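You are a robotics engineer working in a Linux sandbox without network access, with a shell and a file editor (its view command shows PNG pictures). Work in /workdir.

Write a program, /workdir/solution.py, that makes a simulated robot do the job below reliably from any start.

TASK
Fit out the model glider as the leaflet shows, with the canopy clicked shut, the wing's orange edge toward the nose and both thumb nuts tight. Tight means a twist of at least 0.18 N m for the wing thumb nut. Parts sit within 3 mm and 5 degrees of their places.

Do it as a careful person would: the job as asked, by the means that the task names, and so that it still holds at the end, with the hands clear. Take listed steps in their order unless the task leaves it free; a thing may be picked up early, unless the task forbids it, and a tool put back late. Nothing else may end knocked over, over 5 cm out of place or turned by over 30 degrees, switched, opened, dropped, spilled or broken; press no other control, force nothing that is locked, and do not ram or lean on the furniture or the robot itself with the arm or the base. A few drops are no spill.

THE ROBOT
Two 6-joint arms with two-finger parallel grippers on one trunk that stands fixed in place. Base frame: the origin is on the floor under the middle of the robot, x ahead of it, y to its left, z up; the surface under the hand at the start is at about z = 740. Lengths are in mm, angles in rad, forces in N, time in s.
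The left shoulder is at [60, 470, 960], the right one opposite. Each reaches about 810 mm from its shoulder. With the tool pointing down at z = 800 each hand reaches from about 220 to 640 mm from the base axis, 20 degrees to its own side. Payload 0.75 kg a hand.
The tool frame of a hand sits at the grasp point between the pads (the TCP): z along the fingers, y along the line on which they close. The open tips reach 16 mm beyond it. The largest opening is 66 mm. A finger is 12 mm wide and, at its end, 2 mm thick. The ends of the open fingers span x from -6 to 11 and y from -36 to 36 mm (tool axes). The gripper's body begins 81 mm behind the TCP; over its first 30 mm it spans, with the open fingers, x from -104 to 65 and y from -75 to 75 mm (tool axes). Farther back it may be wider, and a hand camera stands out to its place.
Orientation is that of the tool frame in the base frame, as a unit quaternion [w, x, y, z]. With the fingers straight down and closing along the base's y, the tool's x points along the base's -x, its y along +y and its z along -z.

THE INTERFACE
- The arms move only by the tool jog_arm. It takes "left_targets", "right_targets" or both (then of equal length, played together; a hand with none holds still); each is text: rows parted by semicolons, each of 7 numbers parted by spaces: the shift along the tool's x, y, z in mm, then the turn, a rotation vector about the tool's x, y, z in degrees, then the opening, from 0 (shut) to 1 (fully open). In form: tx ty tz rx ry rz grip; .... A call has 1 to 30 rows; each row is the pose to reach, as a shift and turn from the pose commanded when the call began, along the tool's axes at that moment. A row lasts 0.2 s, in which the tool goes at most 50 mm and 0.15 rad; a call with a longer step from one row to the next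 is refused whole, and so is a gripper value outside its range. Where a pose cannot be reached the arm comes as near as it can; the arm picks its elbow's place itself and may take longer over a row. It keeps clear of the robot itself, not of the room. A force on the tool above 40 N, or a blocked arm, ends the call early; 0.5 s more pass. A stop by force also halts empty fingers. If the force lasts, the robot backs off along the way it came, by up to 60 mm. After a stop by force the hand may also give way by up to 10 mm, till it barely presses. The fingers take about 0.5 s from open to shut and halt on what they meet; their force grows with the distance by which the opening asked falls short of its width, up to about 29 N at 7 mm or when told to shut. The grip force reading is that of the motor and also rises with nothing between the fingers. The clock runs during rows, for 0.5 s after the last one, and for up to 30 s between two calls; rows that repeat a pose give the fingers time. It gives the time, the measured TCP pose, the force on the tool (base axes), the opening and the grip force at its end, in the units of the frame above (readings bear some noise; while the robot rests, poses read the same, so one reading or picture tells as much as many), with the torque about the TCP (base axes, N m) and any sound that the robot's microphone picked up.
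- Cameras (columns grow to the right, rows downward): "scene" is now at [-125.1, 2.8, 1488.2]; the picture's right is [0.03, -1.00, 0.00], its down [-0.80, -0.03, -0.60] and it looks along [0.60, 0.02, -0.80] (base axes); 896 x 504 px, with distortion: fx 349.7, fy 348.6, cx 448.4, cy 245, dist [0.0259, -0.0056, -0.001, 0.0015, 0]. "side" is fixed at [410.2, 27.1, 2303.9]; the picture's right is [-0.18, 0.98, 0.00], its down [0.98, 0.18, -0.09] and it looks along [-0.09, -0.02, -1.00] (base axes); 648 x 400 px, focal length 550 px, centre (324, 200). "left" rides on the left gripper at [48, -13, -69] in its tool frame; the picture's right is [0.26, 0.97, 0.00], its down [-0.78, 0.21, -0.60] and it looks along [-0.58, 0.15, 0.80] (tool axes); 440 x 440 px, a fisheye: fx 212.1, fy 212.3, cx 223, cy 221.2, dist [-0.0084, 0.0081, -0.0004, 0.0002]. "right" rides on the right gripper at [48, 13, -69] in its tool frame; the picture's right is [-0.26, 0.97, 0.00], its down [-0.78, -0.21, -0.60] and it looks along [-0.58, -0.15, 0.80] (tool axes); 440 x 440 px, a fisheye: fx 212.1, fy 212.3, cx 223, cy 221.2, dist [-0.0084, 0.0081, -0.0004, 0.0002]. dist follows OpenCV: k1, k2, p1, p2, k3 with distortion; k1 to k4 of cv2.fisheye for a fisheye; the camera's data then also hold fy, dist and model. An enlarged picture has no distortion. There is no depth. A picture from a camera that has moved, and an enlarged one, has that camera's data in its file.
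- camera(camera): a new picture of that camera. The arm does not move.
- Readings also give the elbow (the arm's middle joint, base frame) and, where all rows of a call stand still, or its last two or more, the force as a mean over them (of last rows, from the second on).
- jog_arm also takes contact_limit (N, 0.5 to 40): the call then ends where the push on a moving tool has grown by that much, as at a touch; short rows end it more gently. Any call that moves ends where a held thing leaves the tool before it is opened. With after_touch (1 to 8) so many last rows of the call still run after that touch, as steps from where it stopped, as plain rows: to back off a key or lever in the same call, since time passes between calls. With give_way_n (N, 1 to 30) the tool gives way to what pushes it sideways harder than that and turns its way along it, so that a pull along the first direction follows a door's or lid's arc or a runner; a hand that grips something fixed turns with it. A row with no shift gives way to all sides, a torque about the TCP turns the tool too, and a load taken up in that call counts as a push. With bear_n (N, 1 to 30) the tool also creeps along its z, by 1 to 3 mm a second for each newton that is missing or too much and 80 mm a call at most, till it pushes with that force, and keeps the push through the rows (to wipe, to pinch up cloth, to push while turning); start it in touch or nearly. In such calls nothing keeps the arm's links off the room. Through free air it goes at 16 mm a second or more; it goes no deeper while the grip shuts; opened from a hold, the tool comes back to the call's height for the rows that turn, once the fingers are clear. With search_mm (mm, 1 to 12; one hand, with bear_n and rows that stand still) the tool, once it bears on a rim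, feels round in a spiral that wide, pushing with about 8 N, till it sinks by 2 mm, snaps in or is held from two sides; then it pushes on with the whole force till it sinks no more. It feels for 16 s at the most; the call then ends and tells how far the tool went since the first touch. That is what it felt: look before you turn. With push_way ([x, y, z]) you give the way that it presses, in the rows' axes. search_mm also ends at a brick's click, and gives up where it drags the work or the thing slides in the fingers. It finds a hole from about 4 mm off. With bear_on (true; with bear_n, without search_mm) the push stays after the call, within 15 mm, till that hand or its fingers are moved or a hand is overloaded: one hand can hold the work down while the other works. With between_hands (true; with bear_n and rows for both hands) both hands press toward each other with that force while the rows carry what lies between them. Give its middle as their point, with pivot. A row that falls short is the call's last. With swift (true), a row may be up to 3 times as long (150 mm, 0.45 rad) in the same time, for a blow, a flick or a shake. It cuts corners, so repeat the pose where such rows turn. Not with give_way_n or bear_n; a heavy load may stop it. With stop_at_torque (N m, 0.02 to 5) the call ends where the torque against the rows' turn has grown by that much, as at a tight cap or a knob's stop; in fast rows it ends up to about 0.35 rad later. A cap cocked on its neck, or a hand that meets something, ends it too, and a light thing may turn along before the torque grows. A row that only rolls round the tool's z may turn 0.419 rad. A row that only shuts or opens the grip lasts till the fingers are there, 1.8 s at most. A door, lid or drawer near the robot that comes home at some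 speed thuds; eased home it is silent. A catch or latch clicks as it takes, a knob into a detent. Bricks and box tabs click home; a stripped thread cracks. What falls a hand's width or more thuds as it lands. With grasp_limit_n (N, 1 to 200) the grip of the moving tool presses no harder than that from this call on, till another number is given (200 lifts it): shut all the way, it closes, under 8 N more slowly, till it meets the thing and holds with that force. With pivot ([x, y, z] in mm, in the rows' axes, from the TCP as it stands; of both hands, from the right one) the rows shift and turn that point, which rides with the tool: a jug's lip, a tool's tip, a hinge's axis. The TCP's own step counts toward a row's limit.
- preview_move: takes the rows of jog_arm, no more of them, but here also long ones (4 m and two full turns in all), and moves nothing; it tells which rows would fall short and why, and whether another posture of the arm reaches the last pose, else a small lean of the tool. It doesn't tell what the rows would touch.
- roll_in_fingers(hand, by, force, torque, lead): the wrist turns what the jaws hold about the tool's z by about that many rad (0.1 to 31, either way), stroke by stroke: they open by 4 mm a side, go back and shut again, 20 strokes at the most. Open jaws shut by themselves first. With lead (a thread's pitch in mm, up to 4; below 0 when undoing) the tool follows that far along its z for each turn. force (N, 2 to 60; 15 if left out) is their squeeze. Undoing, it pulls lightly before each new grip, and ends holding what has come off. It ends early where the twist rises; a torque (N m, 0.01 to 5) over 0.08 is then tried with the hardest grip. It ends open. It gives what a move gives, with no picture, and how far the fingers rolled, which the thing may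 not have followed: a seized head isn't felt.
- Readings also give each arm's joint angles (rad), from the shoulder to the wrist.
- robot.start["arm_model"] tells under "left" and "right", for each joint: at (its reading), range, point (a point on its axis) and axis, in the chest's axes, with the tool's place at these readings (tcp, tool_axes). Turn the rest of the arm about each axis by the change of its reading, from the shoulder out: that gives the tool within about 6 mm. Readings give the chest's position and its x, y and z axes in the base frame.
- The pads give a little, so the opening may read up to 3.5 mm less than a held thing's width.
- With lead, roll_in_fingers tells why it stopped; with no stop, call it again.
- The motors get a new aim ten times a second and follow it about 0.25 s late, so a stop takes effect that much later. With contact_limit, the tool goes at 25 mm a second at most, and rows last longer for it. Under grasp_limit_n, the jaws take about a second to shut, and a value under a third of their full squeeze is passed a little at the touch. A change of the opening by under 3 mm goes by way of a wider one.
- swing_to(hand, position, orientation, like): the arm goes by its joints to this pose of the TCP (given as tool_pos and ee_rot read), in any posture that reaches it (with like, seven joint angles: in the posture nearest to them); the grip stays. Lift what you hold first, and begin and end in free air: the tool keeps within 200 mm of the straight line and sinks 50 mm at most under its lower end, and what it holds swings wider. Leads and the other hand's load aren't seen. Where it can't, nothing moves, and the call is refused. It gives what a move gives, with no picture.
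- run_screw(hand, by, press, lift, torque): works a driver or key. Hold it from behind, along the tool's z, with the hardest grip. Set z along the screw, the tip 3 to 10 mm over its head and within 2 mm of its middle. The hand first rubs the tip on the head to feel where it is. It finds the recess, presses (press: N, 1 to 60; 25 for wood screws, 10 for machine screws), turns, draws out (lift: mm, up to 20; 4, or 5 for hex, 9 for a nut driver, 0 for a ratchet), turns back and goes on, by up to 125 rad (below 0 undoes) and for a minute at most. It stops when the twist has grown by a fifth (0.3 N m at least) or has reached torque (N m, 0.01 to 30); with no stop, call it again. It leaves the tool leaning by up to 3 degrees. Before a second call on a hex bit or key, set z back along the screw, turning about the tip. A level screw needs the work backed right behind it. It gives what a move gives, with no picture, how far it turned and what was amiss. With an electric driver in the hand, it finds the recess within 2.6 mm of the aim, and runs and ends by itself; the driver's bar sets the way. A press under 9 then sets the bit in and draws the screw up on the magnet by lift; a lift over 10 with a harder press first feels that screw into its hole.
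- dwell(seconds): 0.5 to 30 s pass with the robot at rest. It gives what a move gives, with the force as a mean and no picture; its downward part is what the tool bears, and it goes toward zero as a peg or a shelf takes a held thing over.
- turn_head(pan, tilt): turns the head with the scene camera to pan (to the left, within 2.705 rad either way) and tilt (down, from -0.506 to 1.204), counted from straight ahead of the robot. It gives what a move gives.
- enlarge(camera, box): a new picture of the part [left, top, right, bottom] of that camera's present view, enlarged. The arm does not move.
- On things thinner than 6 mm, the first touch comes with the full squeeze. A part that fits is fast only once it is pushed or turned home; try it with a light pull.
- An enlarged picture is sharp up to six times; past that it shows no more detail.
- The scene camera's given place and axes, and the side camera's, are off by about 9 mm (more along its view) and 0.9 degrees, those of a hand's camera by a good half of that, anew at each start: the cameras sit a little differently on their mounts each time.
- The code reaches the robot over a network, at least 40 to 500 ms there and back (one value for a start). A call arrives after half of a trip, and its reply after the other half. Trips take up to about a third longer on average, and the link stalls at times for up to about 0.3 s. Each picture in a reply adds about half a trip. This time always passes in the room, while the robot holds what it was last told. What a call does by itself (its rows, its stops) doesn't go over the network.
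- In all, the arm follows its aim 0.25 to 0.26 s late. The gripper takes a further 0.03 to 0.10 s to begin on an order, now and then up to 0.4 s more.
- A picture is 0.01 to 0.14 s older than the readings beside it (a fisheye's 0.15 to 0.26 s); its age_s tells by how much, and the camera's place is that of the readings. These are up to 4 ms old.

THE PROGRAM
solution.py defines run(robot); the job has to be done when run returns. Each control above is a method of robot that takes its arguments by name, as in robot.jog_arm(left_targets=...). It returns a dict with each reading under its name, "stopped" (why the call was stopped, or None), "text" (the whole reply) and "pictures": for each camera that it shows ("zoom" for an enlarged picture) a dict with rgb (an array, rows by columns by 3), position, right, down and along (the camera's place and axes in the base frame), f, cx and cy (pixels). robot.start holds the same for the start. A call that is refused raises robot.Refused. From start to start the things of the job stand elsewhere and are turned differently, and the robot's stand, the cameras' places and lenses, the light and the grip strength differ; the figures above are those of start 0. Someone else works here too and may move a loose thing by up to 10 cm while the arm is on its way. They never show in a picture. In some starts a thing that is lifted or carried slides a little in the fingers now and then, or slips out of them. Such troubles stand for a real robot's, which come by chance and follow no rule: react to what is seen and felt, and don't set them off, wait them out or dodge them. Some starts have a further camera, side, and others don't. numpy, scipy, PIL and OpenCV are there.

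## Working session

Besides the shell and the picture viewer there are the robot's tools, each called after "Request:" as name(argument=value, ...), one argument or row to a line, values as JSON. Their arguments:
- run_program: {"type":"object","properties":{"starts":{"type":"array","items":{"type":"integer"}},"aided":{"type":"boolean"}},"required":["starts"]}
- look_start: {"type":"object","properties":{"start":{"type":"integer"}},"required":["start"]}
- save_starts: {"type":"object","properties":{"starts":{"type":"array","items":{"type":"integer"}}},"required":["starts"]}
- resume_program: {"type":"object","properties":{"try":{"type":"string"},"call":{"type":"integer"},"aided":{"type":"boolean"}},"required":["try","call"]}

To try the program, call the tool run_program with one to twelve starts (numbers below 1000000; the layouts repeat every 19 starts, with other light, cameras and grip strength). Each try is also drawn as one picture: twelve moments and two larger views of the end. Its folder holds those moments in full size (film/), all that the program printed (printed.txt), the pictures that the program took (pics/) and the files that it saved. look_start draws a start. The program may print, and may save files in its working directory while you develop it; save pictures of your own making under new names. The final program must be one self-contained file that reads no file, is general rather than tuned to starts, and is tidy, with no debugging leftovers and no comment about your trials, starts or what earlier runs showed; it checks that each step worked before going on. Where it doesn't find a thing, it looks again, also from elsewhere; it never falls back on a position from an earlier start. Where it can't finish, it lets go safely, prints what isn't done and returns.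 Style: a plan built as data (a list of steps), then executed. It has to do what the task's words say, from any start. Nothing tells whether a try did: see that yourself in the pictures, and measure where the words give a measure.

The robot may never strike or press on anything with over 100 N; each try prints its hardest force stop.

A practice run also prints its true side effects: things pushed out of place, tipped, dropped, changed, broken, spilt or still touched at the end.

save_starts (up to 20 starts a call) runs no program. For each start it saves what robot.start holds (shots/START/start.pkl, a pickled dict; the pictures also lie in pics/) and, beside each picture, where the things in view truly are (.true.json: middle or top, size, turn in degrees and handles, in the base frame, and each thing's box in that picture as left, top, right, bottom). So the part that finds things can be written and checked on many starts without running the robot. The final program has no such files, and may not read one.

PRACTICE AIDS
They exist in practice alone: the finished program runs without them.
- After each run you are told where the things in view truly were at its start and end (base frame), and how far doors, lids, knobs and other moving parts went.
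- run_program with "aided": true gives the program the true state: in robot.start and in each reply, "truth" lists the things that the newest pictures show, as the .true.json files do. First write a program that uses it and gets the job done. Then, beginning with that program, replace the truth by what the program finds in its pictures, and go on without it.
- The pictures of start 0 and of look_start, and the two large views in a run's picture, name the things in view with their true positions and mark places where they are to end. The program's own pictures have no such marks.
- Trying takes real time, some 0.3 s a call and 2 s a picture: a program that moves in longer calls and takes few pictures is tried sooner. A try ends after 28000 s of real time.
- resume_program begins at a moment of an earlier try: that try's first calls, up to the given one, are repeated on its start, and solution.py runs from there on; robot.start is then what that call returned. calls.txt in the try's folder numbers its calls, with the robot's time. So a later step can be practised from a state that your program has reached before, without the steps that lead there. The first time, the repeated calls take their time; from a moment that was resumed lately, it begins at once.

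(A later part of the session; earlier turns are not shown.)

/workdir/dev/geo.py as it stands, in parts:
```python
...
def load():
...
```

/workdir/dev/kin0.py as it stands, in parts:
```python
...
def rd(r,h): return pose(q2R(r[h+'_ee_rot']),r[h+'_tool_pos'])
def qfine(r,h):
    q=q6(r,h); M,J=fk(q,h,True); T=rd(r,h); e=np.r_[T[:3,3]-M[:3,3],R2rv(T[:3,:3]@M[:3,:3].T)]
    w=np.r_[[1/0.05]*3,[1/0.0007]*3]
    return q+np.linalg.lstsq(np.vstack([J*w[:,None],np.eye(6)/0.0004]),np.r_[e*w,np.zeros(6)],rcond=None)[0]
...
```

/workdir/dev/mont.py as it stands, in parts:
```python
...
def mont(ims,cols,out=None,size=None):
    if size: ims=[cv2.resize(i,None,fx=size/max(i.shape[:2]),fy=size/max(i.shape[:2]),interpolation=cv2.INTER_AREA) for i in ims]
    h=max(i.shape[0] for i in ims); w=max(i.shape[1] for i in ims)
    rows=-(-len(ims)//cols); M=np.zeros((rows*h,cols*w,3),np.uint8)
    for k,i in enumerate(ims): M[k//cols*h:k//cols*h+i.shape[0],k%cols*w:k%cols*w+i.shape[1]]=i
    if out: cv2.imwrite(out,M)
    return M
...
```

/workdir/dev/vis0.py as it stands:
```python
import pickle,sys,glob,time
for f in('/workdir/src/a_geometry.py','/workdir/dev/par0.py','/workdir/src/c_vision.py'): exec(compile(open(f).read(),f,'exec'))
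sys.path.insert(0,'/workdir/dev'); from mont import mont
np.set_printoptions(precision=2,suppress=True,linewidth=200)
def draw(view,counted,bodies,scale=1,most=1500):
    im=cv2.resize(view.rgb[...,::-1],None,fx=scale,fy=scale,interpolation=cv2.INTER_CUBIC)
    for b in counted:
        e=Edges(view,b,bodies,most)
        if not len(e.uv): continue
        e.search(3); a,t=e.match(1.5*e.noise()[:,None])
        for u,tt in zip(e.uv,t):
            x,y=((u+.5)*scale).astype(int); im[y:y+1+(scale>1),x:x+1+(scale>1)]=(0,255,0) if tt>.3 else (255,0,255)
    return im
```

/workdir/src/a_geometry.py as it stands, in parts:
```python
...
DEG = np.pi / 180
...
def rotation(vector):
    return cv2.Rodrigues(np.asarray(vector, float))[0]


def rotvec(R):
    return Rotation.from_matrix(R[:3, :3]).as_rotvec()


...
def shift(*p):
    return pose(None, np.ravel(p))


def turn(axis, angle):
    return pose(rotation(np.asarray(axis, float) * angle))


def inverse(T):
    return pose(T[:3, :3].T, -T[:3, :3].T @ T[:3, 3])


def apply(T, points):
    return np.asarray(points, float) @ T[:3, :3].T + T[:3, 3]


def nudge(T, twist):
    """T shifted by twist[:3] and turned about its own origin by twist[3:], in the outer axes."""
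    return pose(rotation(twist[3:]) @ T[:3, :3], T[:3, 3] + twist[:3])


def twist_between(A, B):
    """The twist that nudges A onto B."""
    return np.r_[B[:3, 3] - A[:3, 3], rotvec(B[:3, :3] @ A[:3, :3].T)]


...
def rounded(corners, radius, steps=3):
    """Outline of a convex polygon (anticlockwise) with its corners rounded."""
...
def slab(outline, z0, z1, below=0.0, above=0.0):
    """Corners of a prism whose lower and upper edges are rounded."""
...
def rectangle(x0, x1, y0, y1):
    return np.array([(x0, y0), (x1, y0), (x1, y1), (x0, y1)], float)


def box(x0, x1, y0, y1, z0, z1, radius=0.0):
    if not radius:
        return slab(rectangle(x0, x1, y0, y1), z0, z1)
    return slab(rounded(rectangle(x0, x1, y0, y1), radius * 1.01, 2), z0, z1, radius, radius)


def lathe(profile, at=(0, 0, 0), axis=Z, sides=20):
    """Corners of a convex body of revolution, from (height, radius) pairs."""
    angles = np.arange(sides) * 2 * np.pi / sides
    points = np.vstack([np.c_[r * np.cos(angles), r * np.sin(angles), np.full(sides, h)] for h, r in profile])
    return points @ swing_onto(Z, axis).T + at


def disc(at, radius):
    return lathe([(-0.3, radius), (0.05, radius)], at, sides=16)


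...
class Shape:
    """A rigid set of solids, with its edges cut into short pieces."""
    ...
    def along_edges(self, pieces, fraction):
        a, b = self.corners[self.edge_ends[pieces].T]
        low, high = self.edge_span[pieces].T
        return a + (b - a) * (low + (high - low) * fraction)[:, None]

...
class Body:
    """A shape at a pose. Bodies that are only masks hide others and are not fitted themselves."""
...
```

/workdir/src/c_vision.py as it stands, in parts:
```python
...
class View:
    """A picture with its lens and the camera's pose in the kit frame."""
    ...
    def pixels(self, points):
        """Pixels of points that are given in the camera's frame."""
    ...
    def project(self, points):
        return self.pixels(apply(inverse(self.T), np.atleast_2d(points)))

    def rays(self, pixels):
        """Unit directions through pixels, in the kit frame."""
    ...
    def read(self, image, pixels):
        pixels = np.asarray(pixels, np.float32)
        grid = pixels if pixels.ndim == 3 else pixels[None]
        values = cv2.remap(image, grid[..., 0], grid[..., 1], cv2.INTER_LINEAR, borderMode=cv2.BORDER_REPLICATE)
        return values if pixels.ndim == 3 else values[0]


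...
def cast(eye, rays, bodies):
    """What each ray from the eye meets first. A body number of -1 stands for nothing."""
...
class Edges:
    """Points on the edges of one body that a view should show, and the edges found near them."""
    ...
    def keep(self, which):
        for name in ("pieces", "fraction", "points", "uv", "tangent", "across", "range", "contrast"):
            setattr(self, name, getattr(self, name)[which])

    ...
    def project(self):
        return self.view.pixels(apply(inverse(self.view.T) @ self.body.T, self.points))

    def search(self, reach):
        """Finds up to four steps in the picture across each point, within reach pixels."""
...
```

View /workdir/w/m.png

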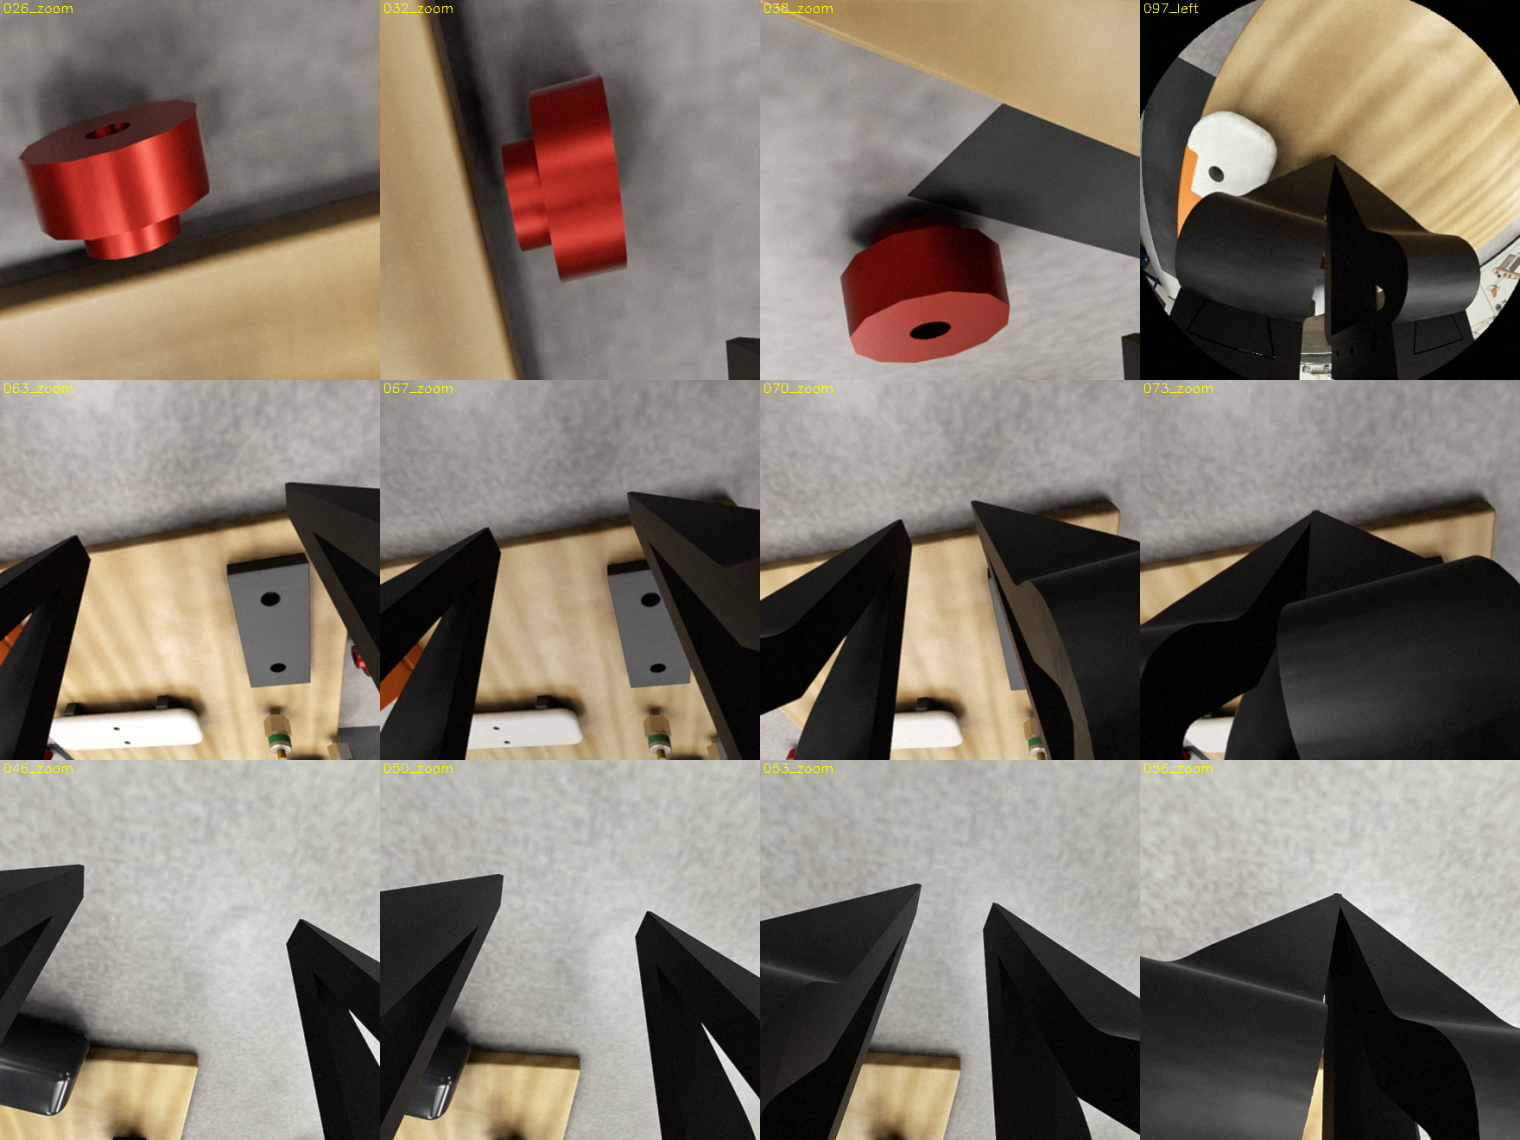

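View /workdir/w/m2.png

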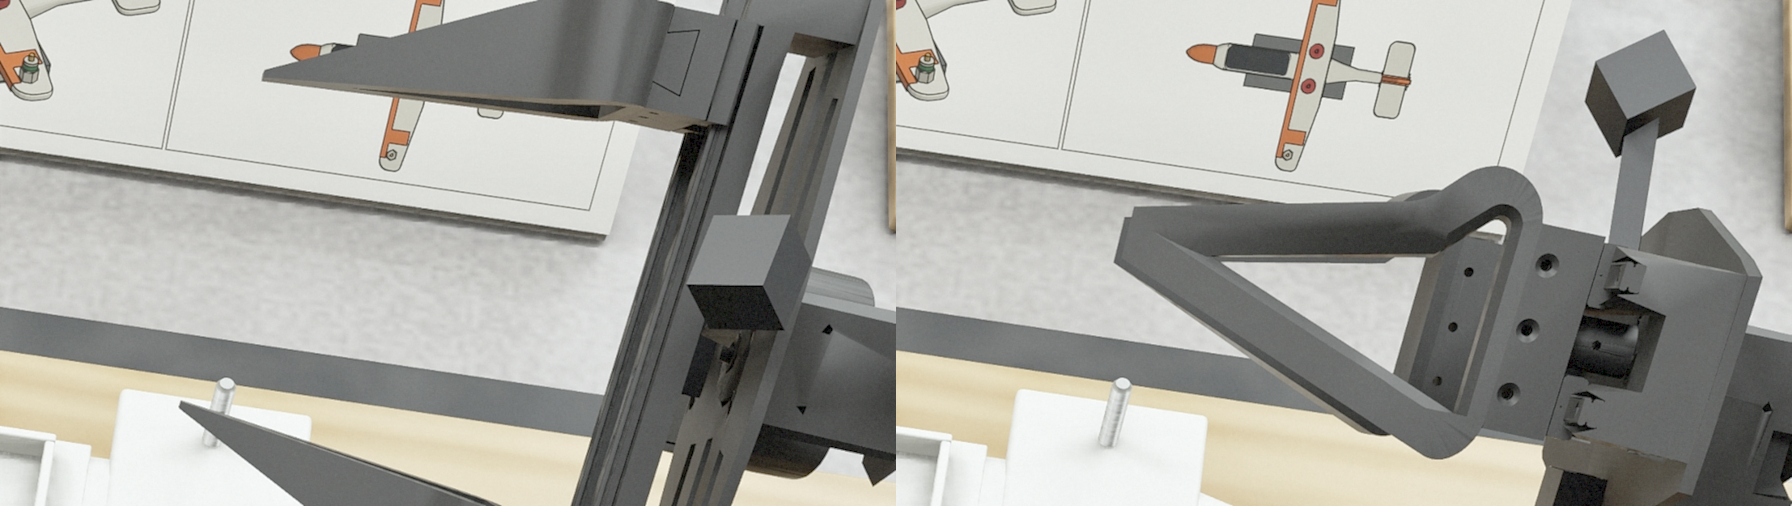

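```bash
cd /workdir
cat > dev/fing.py <<'E'
exec(open('/workdir/dev/vis0.py').read())
from scipy.optimize import least_squares
from kin0 import rd
log=pickle.load(open('/workdir/runs/008_start15/log.pkl','rb')); S=[]; last=None
for n,k,r,t in log:
    if 'left_tool_pos' in r: last=r
    if n=='enlarge': S.append((k['camera'],View(r['pictures']['zoom']),last))
S=S[:9]+S[12:20]
P0=dict(xa0=-3.5,xb0=8.5,i0=0,t0=2,xa1=-22,xb1=22,i1=9,o1=25,xa1o=-22,xb1o=22,xa0o=-3.5,xb0o=8.5)
Z1=-35
def corners(P,gap,s):
    g=type('g',(),P)
    c=np.array([(g.xa0,g.i0,16),(g.xb0,g.i0,16),(g.xa0o,g.t0,16),(g.xb0o,g.t0,16),(g.xa1,g.i1,Z1),(g.xb1,g.i1,Z1),(g.xa1o,g.o1,Z1),(g.xb1o,g.o1,Z1)])
    return (c+[0,gap/2,0])*[1,s,1]
names=list(P0); n=len(names)
x=np.r_[[P0[k] for k in names],np.zeros(19)]
def state(x,cam,v,r):
    P=dict(zip(names,x)); h='right' if cam=='scene' else cam; T=rd(r,h)
    if cam=='scene':
        T=nudge(T,x[n:n+6]*[1,1,1,DEG,DEG,DEG])@turn(Z,x[n+18]*DEG); C=inverse(T)@v.given
    else:
        o=n+(6 if cam=='left' else 12); C=inverse(T)@v.given; m=x[o:o+6]*[1,1,1,DEG,DEG,DEG]
        C=nudge(C,m)
    return C,np.vstack([corners(P,r[h+'_finger_gap'],s) for s in(-1,1)])
def mk(x,cam,v,r):
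    C,c=state(x,cam,v,r); v.T=C; b=Body(Shape(('finger',c[:8]),('finger',c[8:])),np.eye(4))
    g=r[('right' if cam=='scene' else cam)+'_finger_gap']/2
    m=Body(Shape(*[('finger',box(-30,30,*sorted((s*(g+7),s*(g+32))),-75,Z1+1)) for s in(-1,1)]),np.eye(4),True)
    return b,m
x[n:n+3]=eval(sys.argv[1]) if len(sys.argv)>1 else 0
prior=x.copy(); sig=np.r_[[3]*n,[15]*3,[4]*3,[6]*3,[.6]*3,[6]*3,[.6]*3,4]
for reach in eval(sys.argv[2]):
    E=[]
    for cam,v,r in S:
        b,m=mk(x,cam,v,r); e=Edges(v,b,[b,m],300)
        if not len(e.uv): continue
        hits=cast(v.T[:3,3],v.rays(np.vstack([e.uv+2*e.across,e.uv-2*e.across])),[b]).body.reshape(2,-1)
        e.contrast=np.where(hits[0][:,None]>=0,-1,1)*np.array([100.,0,0]); e.keep(hits.min(0)<0)
        if len(e.uv): e.search(int(np.clip(reach*v.focal[0]/np.median(e.range),3,60))); E.append((cam,v,r,e))
    for tol in np.geomspace(.8,.2,4)*reach:
        def proj(x):
            out=[]
            for cam,v,r,e in E:
                C,c=state(x,cam,v,r); e.body.shape.corners=c
                out.append(((v.pixels(apply(inverse(C),e.body.shape.along_edges(e.pieces,e.fraction)))-e.uv)*e.across).sum(1))
            return out
        W=[];F=[]
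        for (cam,v,r,e),d in zip(E,proj(x)):
            t=np.maximum(tol*v.focal[0]/e.range,0.7); tr=e.strength/(1+((e.found-d[:,None])/t[:,None])**2)**2; i=tr.argmax(1); k=np.arange(len(i)); W.append(np.sqrt(tr[k,i])/t); F.append(e.found[k,i])
        W=np.concatenate(W);F=np.concatenate(F)
        x=least_squares(lambda x:np.r_[(np.concatenate(proj(x))-F)*W,(x-prior)/sig],x,max_nfev=2).x
print(dict(zip(names,x[:n].round(2).tolist())),x[n:])
ims=[]
for cam,v,r in S:
    b,m=mk(x,cam,v,r); im=draw(v,[b],[b,m]); ims.append(im)
mont([cv2.resize(i,None,fx=.55,fy=.55,interpolation=cv2.INTER_AREA) for i in (ims[1],ims[2],ims[4],ims[6],ims[8])]+[i[80:360] for i in(ims[9],ims[11],ims[13],ims[15])],3,'w/m.png')
E
python3 dev/fing.py "[0,0,0]" "[14,14,10,10,6,6,4,3,2,1.5,1]"
```

```text
{'xa0': -1.39, 'xb0': 8.49, 'i0': -0.51, 't0': 0.85, 'xa1': -20.48, 'xb1': 18.24, 'i1': 4.5, 'o1': 23.12, 'xa1o': -20.09, 'xb1o': 18.23, 'xa0o': -1.22, 'xb0o': 8.48} [-35.53  15.62  30.6   -0.15  -4.92   0.76  -2.92   3.97   4.92   0.45   0.78   0.26  -4.58   1.82   2.99  -0.51   0.81  -0.35   4.79]
```

View /workdir/w/m.png

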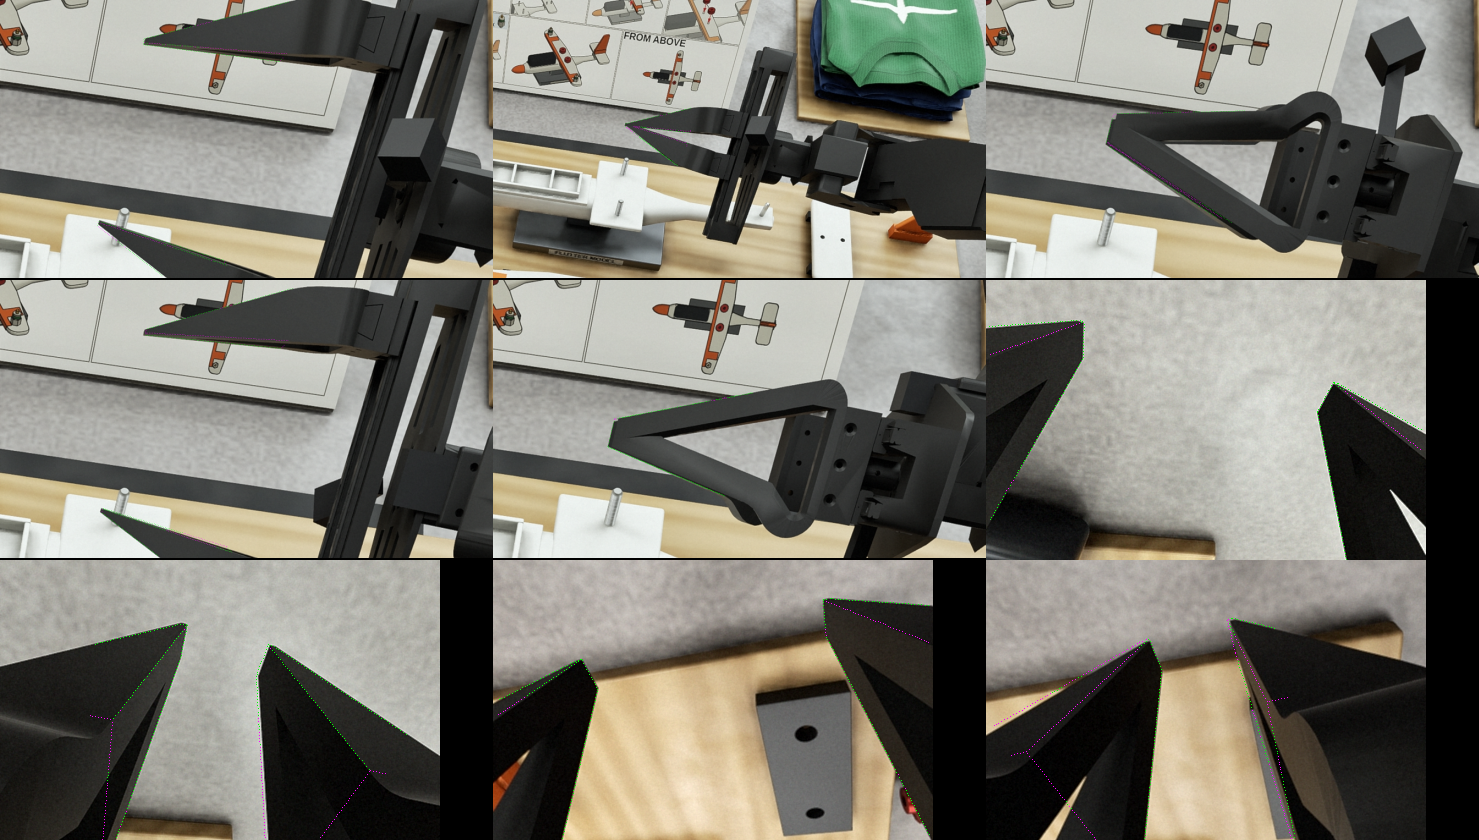

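```bash
cd /workdir; sed -i 's/^S=S\[:9\]+S\[12:20\]/S=[s for s in S[:9]+S[12:20] if s[2][("right" if s[0]=="scene" else s[0])+"_finger_gap"]>1]/; s/(ims\[1\],ims\[2\],ims\[4\],ims\[6\],ims\[8\])/(ims[1],ims[3],ims[5],ims[7],ims[2])/; s/(ims\[9\],ims\[11\],ims\[13\],ims\[15\])/(ims[8],ims[10],ims[11],ims[13])/; s/^P0=dict(xa0=-3.5,xb0=8.5,i0=0,t0=2,xa1=-22,xb1=22,i1=9,o1=25,xa1o=-22,xb1o=22,xa0o=-3.5,xb0o=8.5)/P0=dict(xa0=-1.5,xb0=9.5,i0=1,t0=3,xa1=-22,xb1=20,i1=6,o1=26,xa1o=-22,xb1o=20,xa0o=-1.5,xb0o=9.5)/' dev/fing.py; python3 dev/fing.py "[-20,12,15]" "[10,10,6,6,4,3,2,1.5,1,1,.7]"
```

```text
{'xa0': -1.34, 'xb0': 8.55, 'i0': 0.02, 't0': 1.63, 'xa1': -20.44, 'xb1': 18.52, 'i1': 5.23, 'o1': 23.94, 'xa1o': -20.2, 'xb1o': 18.47, 'xa0o': -1.26, 'xb0o': 8.63} [-25.29  15.21  20.54   0.25  -3.17   1.09  -1.71   1.94   4.07  -0.24   0.28  -0.59  -3.41   2.65   1.77  -0.23   0.47  -0.18   2.9 ]
```

```bash
cd /workdir
cat > dev/t1.py <<'E'
exec(open('/workdir/dev/fing.py').read().split("x[n:n+3]=")[0])
x=np.r_[x[:n],[-25.29,15.21,20.54,0.25,-3.17,1.09,-1.71,1.94,4.07,-0.24,0.28,-0.59,-3.41,2.65,1.77,-0.23,0.47,-0.18,2.9]]
ims=[]
for i,plane in((2,1),(6,1),(0,0)):
    cam,v,r=S[i]; C,c=state(x,cam,v,r); v.T=C; im=(255*(v.rgb[...,::-1]/255.)**.6).astype('uint8').copy()
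    for a in range(-140,141,20):
        for z in range(-240,21,20):
            p=[a,0,z] if plane else [0,a,z]; u=v.project(p)[0].round().astype(int)
            cv2.circle(im,tuple(map(int,u)),2 if a%100==0 or z%100==0 else 1,(0,255,255) if a%100==0 or z%100==0 else (0,0,255),-1)
    ims.append(im[:,190:])
mont(ims[:2],2,'w/m.png')
for nme,k,r,t in log:
    if nme=='camera' and k['camera']=='right': print(r.keys(),{a:b for a,b in r['pictures']['right'].items() if a!='rgb'}); break
for nme,k,r,t in log[-5:-4]: print(nme,r['text'],r.keys())
cam,v,r=[(k['camera'],View(r['pictures']['zoom']),None) for n_,k,r,t in log if n_=='enlarge'][10]
E
python3 dev/t1.py
```

```text
dict_keys(['stopped', 'text', 'taken', 'pictures']) {'position': array([ 215.2, -363.6,  881.1]), 'right': array([0.26, 0.97, 0.01]), 'down': array([ 0.77, -0.21,  0.6 ]), 'along': array([ 0.58, -0.15, -0.8 ]), 'f': 212.1, 'cx': 223.0, 'cy': 221.2, 'fy': 212.3, 'dist': array([-0.01,  0.01, -0.  ,  0.  ]), 'model': 'fisheye', 'age_s': 0.241}
jog_arm t: 106.8
left_tool_pos: [382.6, 89.1, 808.6]
left_ee_rot: [-0.013, 0.709, 0.705, -0.001]
left_wrist_force: [-13.0, 9.8, 6.0]
left_mean force: [-11.96, 9.99, 5.99]
left_wrist_torque: [-0.06, -0.31, 0.21]
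left_finger_gap: 0.0
left_grip_force: 24.1
left_joint angles: [0.867, 0.705, 0.0, 1.356, 0.003, 1.107, -0.714]
left_elbow: [215.1, 286.9, 1149.9]
right_tool_pos: [328.5, -500.3, 917.3]
right_ee_rot: [-0.003, -0.706, 0.708, 0.002]
right_wrist_force: [0.9, -0.8, -1.2]
right_mean force: [1.44, -0.38, -0.76]
right_wrist_torque: [-0.02, -0.06, 0.04]
right_finger_gap: 0.0
right_grip_force: 24.7
right_joint angles: [-0.112, -0.161, 0.0, 2.248, -0.003, 1.059, -1.677]
right_elbow: [70.9, -470.9, 1266.0]
left joints allow a turn about the tool's z of: [2.269, -3.665]
chest position: [-0.2, -0.2, 960.0]
chest axes: [[1.0, 0.0, 0.0002], [0.0, 1.0, 0.0], [-0.0002, 0.0, 1.0]]
head pan, tilt: [0.185, 1.129] dict_keys(['stopped', 'text', 't', 'left_tool_pos', 'left_ee_rot', 'left_wrist_force', 'left_mean force', 'left_wrist_torque', 'left_finger_gap', 'left_grip_force', 'left_joint angles', 'left_elbow', 'right_tool_pos', 'right_ee_rot', 'right_wrist_force', 'right_mean force', 'right_wrist_torque', 'right_finger_gap', 'right_grip_force', 'right_joint angles', 'right_elbow', "left joints allow a turn about the tool's z of", 'chest position', 'chest axes', 'head pan, tilt', 'pictures'])
```

View /workdir/w/m.png

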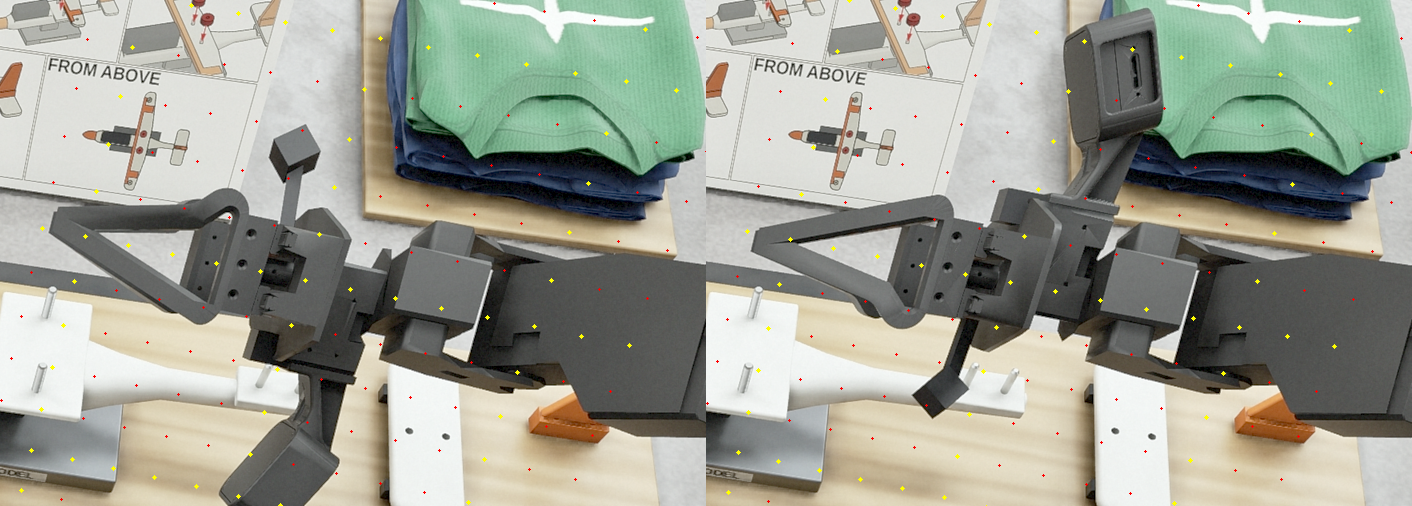

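```bash
cd /workdir
cat > src/b_models.py <<'E'
# ---------------------------------------------------------------- the kit and the hands

COLOURS = dict(wood=(200, 160, 100), table=(150, 143, 136), white=(220, 215, 205), grey=(70, 70, 70),
               black=(35, 33, 32), hole=(25, 22, 20), finger=(22, 20, 18), orange=(205, 90, 30),
               red=(170, 35, 30), blue=(55, 85, 160), green=(50, 120, 65))
FISHEYE_FIELD = 1.06
TABLE_HEIGHT = 740
BOARD_HALF = np.array([135, 430])
BOARD_THICKNESS = 12

TABLE = Shape(("table", box(-400, 400, -700, 700, -40, -BOARD_THICKNESS - 0.01)))
BOARD = Shape(
    ("wood", box(-135, 135, -429.5, 429.5, -BOARD_THICKNESS, 0, 1.5)),
    *[("black", box(-128, -72, y - 5, y + 5, 0, 10, 1)) for y in (-110, 110)],
    *[("black", box(x - 5, x + 5, -295, -245, 0, 10, 1)) for x in (0, 80)],
    ("grey", box(-110, -70, -410, -310, 0, 10)),
    *[("hole", disc((-90, y, 10), 5.1)) for y in (-390, -330)],
    ("black", box(75, 105, 310, 322, 0, 50, 1.5)),
    ("steel", lathe([(322, 5.5), (344, 5.5)], (90, 0, 34), Y, 12)))

DECK = 75
AXIS = 57.7


def below_deck(corners):
    return np.minimum(corners, (np.inf, np.inf, DECK - 0.3))


FUSELAGE = Shape(
    ("grey", box(-45, 45, -70, 110, 0, 14, 1.5)),
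    ("black", box(-6, 6, -5, 50, 14, 40, 1)),
    ("white", below_deck(lathe([(-30, 23.8), (153.5, 23.8), (172, 16.1)], (0, 0, AXIS), Y, 32))),
    ("white", below_deck(np.vstack([lathe([(-30, 23)], (0, 0, AXIS), Y), lathe([(-84, 10)], (0, 0, 63), Y)]))),
    ("white", np.vstack([lathe([(-84, 10)], (0, 0, 63), Y), lathe([(-180, 8)], (0, 0, 64), Y)])),
    ("steel", lathe([(172, 6), (195, 6), (196, 5)], (0, 0, AXIS), Y)),
    ("white", box(-21.5, 21.5, 30, 152, DECK - 8, DECK - 0.2)),
    *[("white", box(x, x + 3, 41, 148, DECK - 0.2, 82.8)) for x in (-16.5, 13.5)],
    *[("white", box(-13.5, 13.5, y, y + 3, DECK - 0.2, 82.8)) for y in (41, 73, 117, 145)],
    ("white", box(-46, 46, -34, 24, 69, DECK, 1.5)),
    *[("steel", lathe([(DECK, 3), (98, 3), (99, 2)], (x, -5, 0), sides=12)) for x in (-30, 30)],
    ("white", box(-14, 14, -178, -128, 68, DECK, 1.5)),
    *[("steel", lathe([(DECK, 2.5), (94, 2.5), (95, 1.5)], (0, y, 0), sides=12)) for y in (-165, -141)])

WING = Shape(
    ("white", slab(rounded([(-60, -28.2), (60, -28.2), (180, -12.3), (180, 28), (-180, 28), (-180, -12.3)],
                           [0, 0, 11.6, 18.8, 18.8, 11.6]), 0, 9, 2.9, 2.9)),
    ("orange", box(-157.5, 157.5, 19, 28.3, -0.3, 9.3, 2)),
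    *[("orange", box(x, x + 24, -15, 21, 8, 9.2)) for x in (-132, 108)],
    *[("hole", disc((x, 0, 9), 3.3)) for x in (-30, 30)],
    *[("hole", disc((x, 8, 9), 4.2)) for x in (-152, 152)])
TAILPLANE = Shape(
    ("white", slab(rounded(rectangle(-65, 65, -23, 23), 11.6), 0, 8, 2.4, 2.4)),
    *[("hole", disc((0, y, z), 2.6)) for y in (-12, 12) for z in (0.25, 8)])
FIN = Shape(
    ("orange", box(-6.4, 6.4, -23, 23, 0, 13.5)),
    ("orange", slab(rounded([(-23, 12.5), (23, 12.5), (-6, 75), (-30, 75)], [0, 0, 3.6, 3.6]),
                    -3.2, 3.2, 1.5, 1.5)[:, [2, 0, 1]]))
NOSE = Shape(("orange", lathe([(0, 16.1), (16.4, 16.1), (26, 15.3), (36, 12.9), (45, 8.6), (51.4, 2.8)], sides=24)))
CANOPY = Shape(("black", slab(rounded(rectangle(-20, 20, -57, 57), 8.5), 0, 32, 0, 7)))
NUT = Shape(
    ("red", lathe([(5, 12.9), (15, 12.9)], sides=24)),
    ("red", lathe([(0, 7), (5, 7)], sides=12)),
    *[("hole", disc((0, 0, z), 3.2)) for z in (0.25, 15)])
SENSOR = Shape(
    ("steel", lathe([(0, 4), (8, 4)], sides=12)),
    ("steel", lathe([(8, 9.8), (20, 9.8)], sides=6)),
    ("steel", lathe([(20, 8), (29, 8), (30, 7)], sides=16)),
    ("green", lathe([(22, 8.15), (29, 8.15)], sides=16)),
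    ("gold", lathe([(30, 3), (36, 3)], sides=12)))


def block(material, length):
    return Shape((material, box(-13, 13, -length / 2, length / 2, 0, 24)))


# A hand's pose is that of the point midway between its fingertips, with the tool's axes.
TIP = shift(3.6, 0, 15)


def frustum(near, far):
    """Corners between two cross-sections of a finger, each as (x0, x1, y0, y1, z) in the tool frame."""
    return np.array([(x, y, s[4]) for s in (near, far) for x in s[:2] for y in s[2:4]]) - TIP[:3, 3]


FINGER = frustum((-1.3, 8.6, 0, 1.6, 16), (-20.4, 18.5, 5.2, 24, -35))
KNUCKLE = frustum((-20.5, 18.6, 5.1, 24.1, -34), (-30, 32, 6, 29, -48)), frustum((-30, 32, 6, 29, -48), (-27, 27, 7, 29, -81))


def finger_pair(gap, *solids):
    return Shape(*[("finger", (corners + (0, gap / 2, 0)) * (1, side, 1)) for corners in solids for side in (-1, 1)])


def skin(corners, spacing):
    """Points on the surface of a solid with eight corners that are ordered like those of a frustum."""
    c = np.reshape(corners, (2, 2, 2, 3))
    counts = [int(np.linalg.norm(np.diff(c, axis=k), axis=-1).max() / spacing) + 2 for k in range(3)]
    grid = np.stack(np.meshgrid(*[np.linspace(0, 1, n) for n in counts], indexing="ij"), -1).reshape(-1, 3)
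    a, b, d = (np.c_[1 - t, t] for t in grid[((grid == 0) | (grid == 1)).any(1)].T)
    return np.einsum("ni,nj,nk,ijkc->nc", a, b, d, c)


FINGER_SKIN = skin(frustum((-1.3, 8.6, 0, 1.6, 16), (-8.8, 12.5, 2, 10.4, -4)), 5)
SHANK_SKIN = np.vstack([skin(frustum((-8.8, 12.5, 2, 10.4, -4), (-20.4, 18.5, 5.2, 24, -35)), 12),
                        skin(KNUCKLE[1], 22)])
BODY_SKIN = np.vstack([skin(frustum((-30, 30, -75, 75, -79), (-38, 38, -75, 75, -115)), 20),
                       skin(frustum((44, 67, -24, 24, -66), (44, 69, -24, 24, -92)), 20),
                       skin(frustum((-108, -68, -23, 23, -96), (-122, -40, -23, 23, -145)), 20),
                       skin(frustum((-45, 35, -35, 35, -130), (-45, 45, -40, 40, -235)), 30)])
E
cat > src/d_arm.py <<'E'
# ---------------------------------------------------------------- arms

UPPER_ARM = np.array([59.55, 0, 300])
FOREARM = 300.0
WRIST_TO_TCP = 199.7
SHOULDER = {"left": np.array([60, 470, 960.0]), "right": np.array([60, -470, 960.0])}
JOINT_SIGNS = {"left": np.array([-1, 1, 1, -1, 1, -1]), "right": np.ones(6)}
# The elbow is kept bent and the wrist away from its singular posture, inside the joints' true ranges.
JOINT_LOW = np.array([-1.3, -1.0, 0.5, -1.9, 0.35, -2.95])
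JOINT_HIGH = np.array([1.7, 1.15, 2.55, 1.9, 2.12, 2.95])
# How far a joint sags, and how far it trails its command because of friction.
SAG = np.array([0, 16, 8, 0, 0, 0]) / 1000
STICTION = np.array([5.5, 10, 7, 4, 4.5, 6]) / 1000
FULL_GAP = 66.0


def spin(axis, angles):
    """Rotations about the y (1) or z (2) axis by an array of angles."""
    R = np.zeros(np.shape(angles) + (3, 3))
    i, j = (axis + 1) % 3, (axis + 2) % 3
    R[..., axis, axis] = 1
    R[..., i, i] = R[..., j, j] = np.cos(angles)
    R[..., j, i] = np.sin(angles)
    R[..., i, j] = -R[..., j, i]
    return R


def forward(side, joints):
    """TCP poses and elbow places in the base frame, for one set of joint angles or for many."""
    q = np.moveaxis(joints * JOINT_SIGNS[side], -1, 0)
    upper = spin(2, q[0]) @ spin(1, q[1])
    fore = upper @ spin(1, q[2])
    elbow = SHOULDER[side] + upper @ UPPER_ARM
    T = np.zeros(q.shape[1:] + (4, 4))
    T[..., :3, :3] = fore @ spin(2, q[3]) @ spin(1, q[4]) @ spin(2, q[5])
    T[..., :3, 3] = elbow + FOREARM * fore[..., 2] + WRIST_TO_TCP * T[..., :3, 2]
    T[..., 3, 3] = 1
    return T, elbow


def backward(side, T):
    """Joint angles for TCP poses in the base frame. Poses out of reach give a straight elbow."""
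    x, y, z = np.moveaxis(T[..., :3, 3] - WRIST_TO_TCP * T[..., :3, 2] - SHOULDER[side], -1, 0)
    length, lead = np.linalg.norm(UPPER_ARM), np.arctan2(UPPER_ARM[0], UPPER_ARM[2])
    bend = np.arccos(np.clip((x * x + y * y + z * z - length ** 2 - FOREARM ** 2) / (2 * length * FOREARM), -1, 1))
    waist = np.arctan2(y, x)
    lift = np.arctan2(np.hypot(x, y), z) - np.arctan2(FOREARM * np.sin(bend), length + FOREARM * np.cos(bend))
    M = np.swapaxes(spin(2, waist) @ spin(1, lift + bend), -1, -2) @ T[..., :3, :3]
    wrist = np.arctan2(M[..., 1, 2], M[..., 0, 2]), np.arccos(np.clip(M[..., 2, 2], -1, 1)), np.arctan2(M[..., 2, 1], -M[..., 2, 0])
    return np.stack([waist, lift - lead, bend + lead, *wrist], -1) * JOINT_SIGNS[side]


def joint_room(joints):
    """How far, in rad, joint angles stay from the nearest limit."""
    return np.minimum(joints - JOINT_LOW, JOINT_HIGH - joints).min(-1)


def screw(twist):
    return pose(rotation(twist[3:]), twist[:3])


class Calibration:
    """A Kalman filter over what stands between an arm's readings and its true pose in the kit frame.

    The state holds the base's error, the joints' offsets, their play at the present posture and the
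    error of the camera's mount.
    """
    BASE, OFFSETS, PLAY, MOUNT = (slice(k, k + 6) for k in range(0, 24, 6))
    PLAY_SPREAD = np.array([1.2, 1.5, 2, 3, 3, 3]) / 1000

    def __init__(self, side, base, mount):
        self.side, self.first_base, self.mount = side, base, mount
        self.state = np.zeros(24)
        self.covariance = np.diag(np.r_[12, 12, 6, np.array([0.4, 0.4, 1.2, 1, 1.2, 1.2, 2.5, 2.5, 2.5]) * DEG,
                                        self.PLAY_SPREAD, 0.4, 0.4, 0.4, np.full(3, 0.35 * DEG)] ** 2)

    def base(self):
        return screw(self.state[self.BASE]) @ self.first_base

    def offsets(self):
        return self.state[self.OFFSETS] + self.state[self.PLAY]

    def hand(self, joints):
        return self.base() @ forward(self.side, joints + self.offsets())[0] @ TIP

    def joints(self, T):
        return backward(self.side, inverse(self.base()) @ T @ inverse(TIP)) - self.offsets()

    def camera_in_hand(self):
        return nudge(self.mount, self.state[self.MOUNT])

    def camera(self, joints):
        return self.hand(joints) @ self.camera_in_hand()

    def slopes(self, joints):
        here, state, columns = self.camera(joints), self.state, []
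        for step in np.eye(24) * 1e-5:
            self.state = state + step
            columns.append(twist_between(here, self.camera(joints)) / 1e-5)
        self.state = state
        return np.array(columns).T

    def doubt(self, joints):
        """The covariance of the camera's pose."""
        J = self.slopes(joints)
        return J @ self.covariance @ J.T

    def moved(self, distance):
        """The play of the joints is drawn anew as they move by so many rad."""
        kept = np.ones(24)
        kept[self.PLAY] = np.exp(-0.03 - distance / 0.3)
        self.state = self.state * kept
        self.covariance = self.covariance * np.outer(kept, kept)
        self.covariance[self.PLAY, self.PLAY] += np.diag(self.PLAY_SPREAD ** 2 * (1 - kept[self.PLAY] ** 2))

    def learn(self, joints, camera, covariance):
        """Takes in where the camera was seen to be, as a fit that began from this filter's belief."""
        for _ in range(2):
            J = self.slopes(joints)
            gain = self.covariance @ J.T @ np.linalg.inv(J @ self.covariance @ J.T)
            self.state = self.state + gain @ twist_between(self.camera(joints), camera)
        self.covariance = self.covariance - gain @ (J @ self.covariance @ J.T - covariance) @ gain.T


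class Trouble(Exception):
    """Something went otherwise than planned."""


class Hand:
    """One arm with its gripper. Joint angles are as read; poses are true ones in the kit frame."""

    def __init__(self, robot, side):
        self.robot, self.side = robot, side
        self.calibration = None
        self.holding = self.hold = None
        self.take_readings(robot.start)
        self.aim = forward(side, self.joints - SAG)[0]
        self.opening = self.gap
        self.trailing = np.zeros(6)

    def take_readings(self, reply):
        def reading(name):
            return np.array(reply[f"{self.side}_{name}"], float)
        self.read_pose = pose(Rotation.from_quat(np.roll(reading("ee_rot"), -1)).as_matrix(), reading("tool_pos"))
        self.joints = backward(self.side, self.read_pose)
        self.gap = float(reading("finger_gap"))
        self.force = reading("mean force" if f"{self.side}_mean force" in reply else "wrist_force")
        self.torque = reading("wrist_torque")
        self.text = reply["text"]

    def pose(self):
        return self.calibration.hand(self.joints)

    def held_pose(self):
        return self.pose() @ self.hold

    def call(self, tool, **arguments):
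        """Runs a tool that moves this arm. Returns why it was stopped, if it was."""
        before = self.joints
        reply = getattr(self.robot, tool)(**arguments)
        self.take_readings(reply)
        if self.calibration:
            self.calibration.moved(np.abs(self.joints - before))
        return reply["stopped"]

    def forget_aim(self):
        """After a move that ended by itself, the command is taken to be where the arm stands."""
        self.aim, self.trailing = self.read_pose, np.zeros(6)

    def command(self, aims, opening=None, rest=0, **options):
        """Plays commanded TCP poses as rows. The grip changes with the first of them."""
        self.opening = self.opening if opening is None else float(np.clip(opening, 0, FULL_GAP))
        aims = list(aims) + [aims[-1]] * rest
        for first in range(0, len(aims), 30):
            batch = [inverse(self.aim) @ T for T in aims[first:first + 30]]
            rows = [np.r_[D[:3, 3], rotvec(D) / DEG, self.opening / FULL_GAP] for D in batch]
            text = "; ".join(" ".join(f"{v:.3f}" for v in row) for row in rows)
            stopped = self.call("jog_arm", **{f"{self.side}_targets": text}, **options)
            self.aim = self.aim @ batch[-1]
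            if stopped:
                self.forget_aim()
                return stopped
        return None

    def follow(self, path, step=45.0, **options):
        """Goes through sets of joint angles, leading each joint by what it sags and trails."""
        path = np.vstack([self.joints, path])
        commands = [backward(self.side, self.aim)]
        for before, after in zip(path, path[1:]):
            way = np.clip((after - before) / 0.001, -1, 1)
            self.trailing = self.trailing * (1 - np.abs(way)) + way
            commands.append(after - SAG + self.trailing * STICTION)
        return self.command(self.rows_through(np.array(commands), step), **options)

    def rows_through(self, commands, step):
        """Evenly spaced poses along a path of joint angles, none too far from the one before."""
        marks = np.linspace(0, len(commands) - 1, 20 * (len(commands) - 1) + 1)
        fine = np.stack([np.interp(marks, np.arange(len(commands)), q) for q in commands.T], 1)
        T = forward(self.side, fine)[0]
        turns = np.linalg.norm(np.diff(T[:, :3, :3], axis=0), axis=(1, 2)) / np.sqrt(2)
        effort = np.r_[0, np.cumsum(np.maximum(np.linalg.norm(np.diff(T[:, :3, 3], axis=0), axis=1) / step, turns / 0.135))]
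        rows = np.linspace(0, effort[-1], int(effort[-1]) + 2)[1:]
        return forward(self.side, np.stack([np.interp(rows, effort, q) for q in fine.T], 1))[0]

    def line(self, *targets, start=None):
        """Joint angles along straight lines through the targets."""
        here, poses = self.pose() if start is None else start, []
        for target in targets:
            twist = twist_between(here, target)
            count = int(max(np.linalg.norm(twist[:3]) / 20, np.linalg.norm(twist[3:]) / 0.1)) + 1
            poses += [nudge(here, twist * (k + 1) / count) for k in range(count)]
            here = target
        return self.calibration.joints(np.array(poses))

    def go(self, *targets, **options):
        path = self.line(*targets)
        if joint_room(path).min() < -0.2:
            raise Trouble(f"the {self.side} hand can't reach that far")
        return self.follow(path, **options)

    def miss(self, target):
        return twist_between(self.pose(), target)

    def settle(self, target, within=0.5, tries=4):
        """Corrects the command till the readings put the hand at the target."""
        for _ in range(tries):
            miss = self.miss(target)
            if np.linalg.norm(miss[:3]) < within and np.linalg.norm(miss[3:]) < within * DEG:
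                break
            error = self.calibration.joints(target) - self.joints
            way = np.where(np.abs(error) > np.array([0.4, 0.4, 0.6, 2, 1.5, 3]) / 1000, np.sign(error), self.trailing)
            lead = error + (way - self.trailing) * STICTION * 0.85
            self.trailing = way
            self.command([forward(self.side, backward(self.side, self.aim) + lead)[0]], rest=1)

    def grip(self, opening, **options):
        self.command([self.aim], opening=opening, **options)
E
cat > dev/t1.py <<'E'
import pickle,sys
sys.path.insert(0,'dev')
from kin0 import *
np.set_printoptions(precision=1,suppress=True,linewidth=200)
# friction/sag statistics from swings
R=[]
for f in('007_start0','008_start15','006_start0','006_start5'):
    try: log=pickle.load(open(f'runs/{f}/log.pkl','rb'))
    except Exception as e: print(f,e); continue
    last=log[0][2]
    for n,k,r,t in log:
        if n=='swing_to' and not r['stopped']:
            h=k['hand']; q=np.delete(k['like'],2); a=qfine(r,h); b=qfine(last,h); R.append(np.r_[(a-q)*1000,np.sign(a-b)*(abs(a-b)>.05),a])
        if 'left_tool_pos' in r: last=r
R=np.array(R); print(len(R))
for j in range(6):
    m=R[:,6+j]!=0; q=R[m,12:]; A=np.c_[np.ones(m.sum()),R[m,6+j]]; c=np.linalg.lstsq(A,R[m,j],rcond=None)[0]; print(j,m.sum(),c,(R[m,j]-A@c).std().round(1))
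E
python3 dev/t1.py
```

```text
006_start5 [Errno 2] No such file or directory: 'runs/006_start5/log.pkl'
64
0 39 [ 0.2 -5.7] 1.6
1 56 [14.1 -8.3] 5.2
2 56 [ 8.2 -9.6] 2.3
3 43 [-0.9 -5.3] 5.1
4 59 [ 0.3 -2.4] 3.0
5 55 [ 0.1 -7.7] 5.3
```

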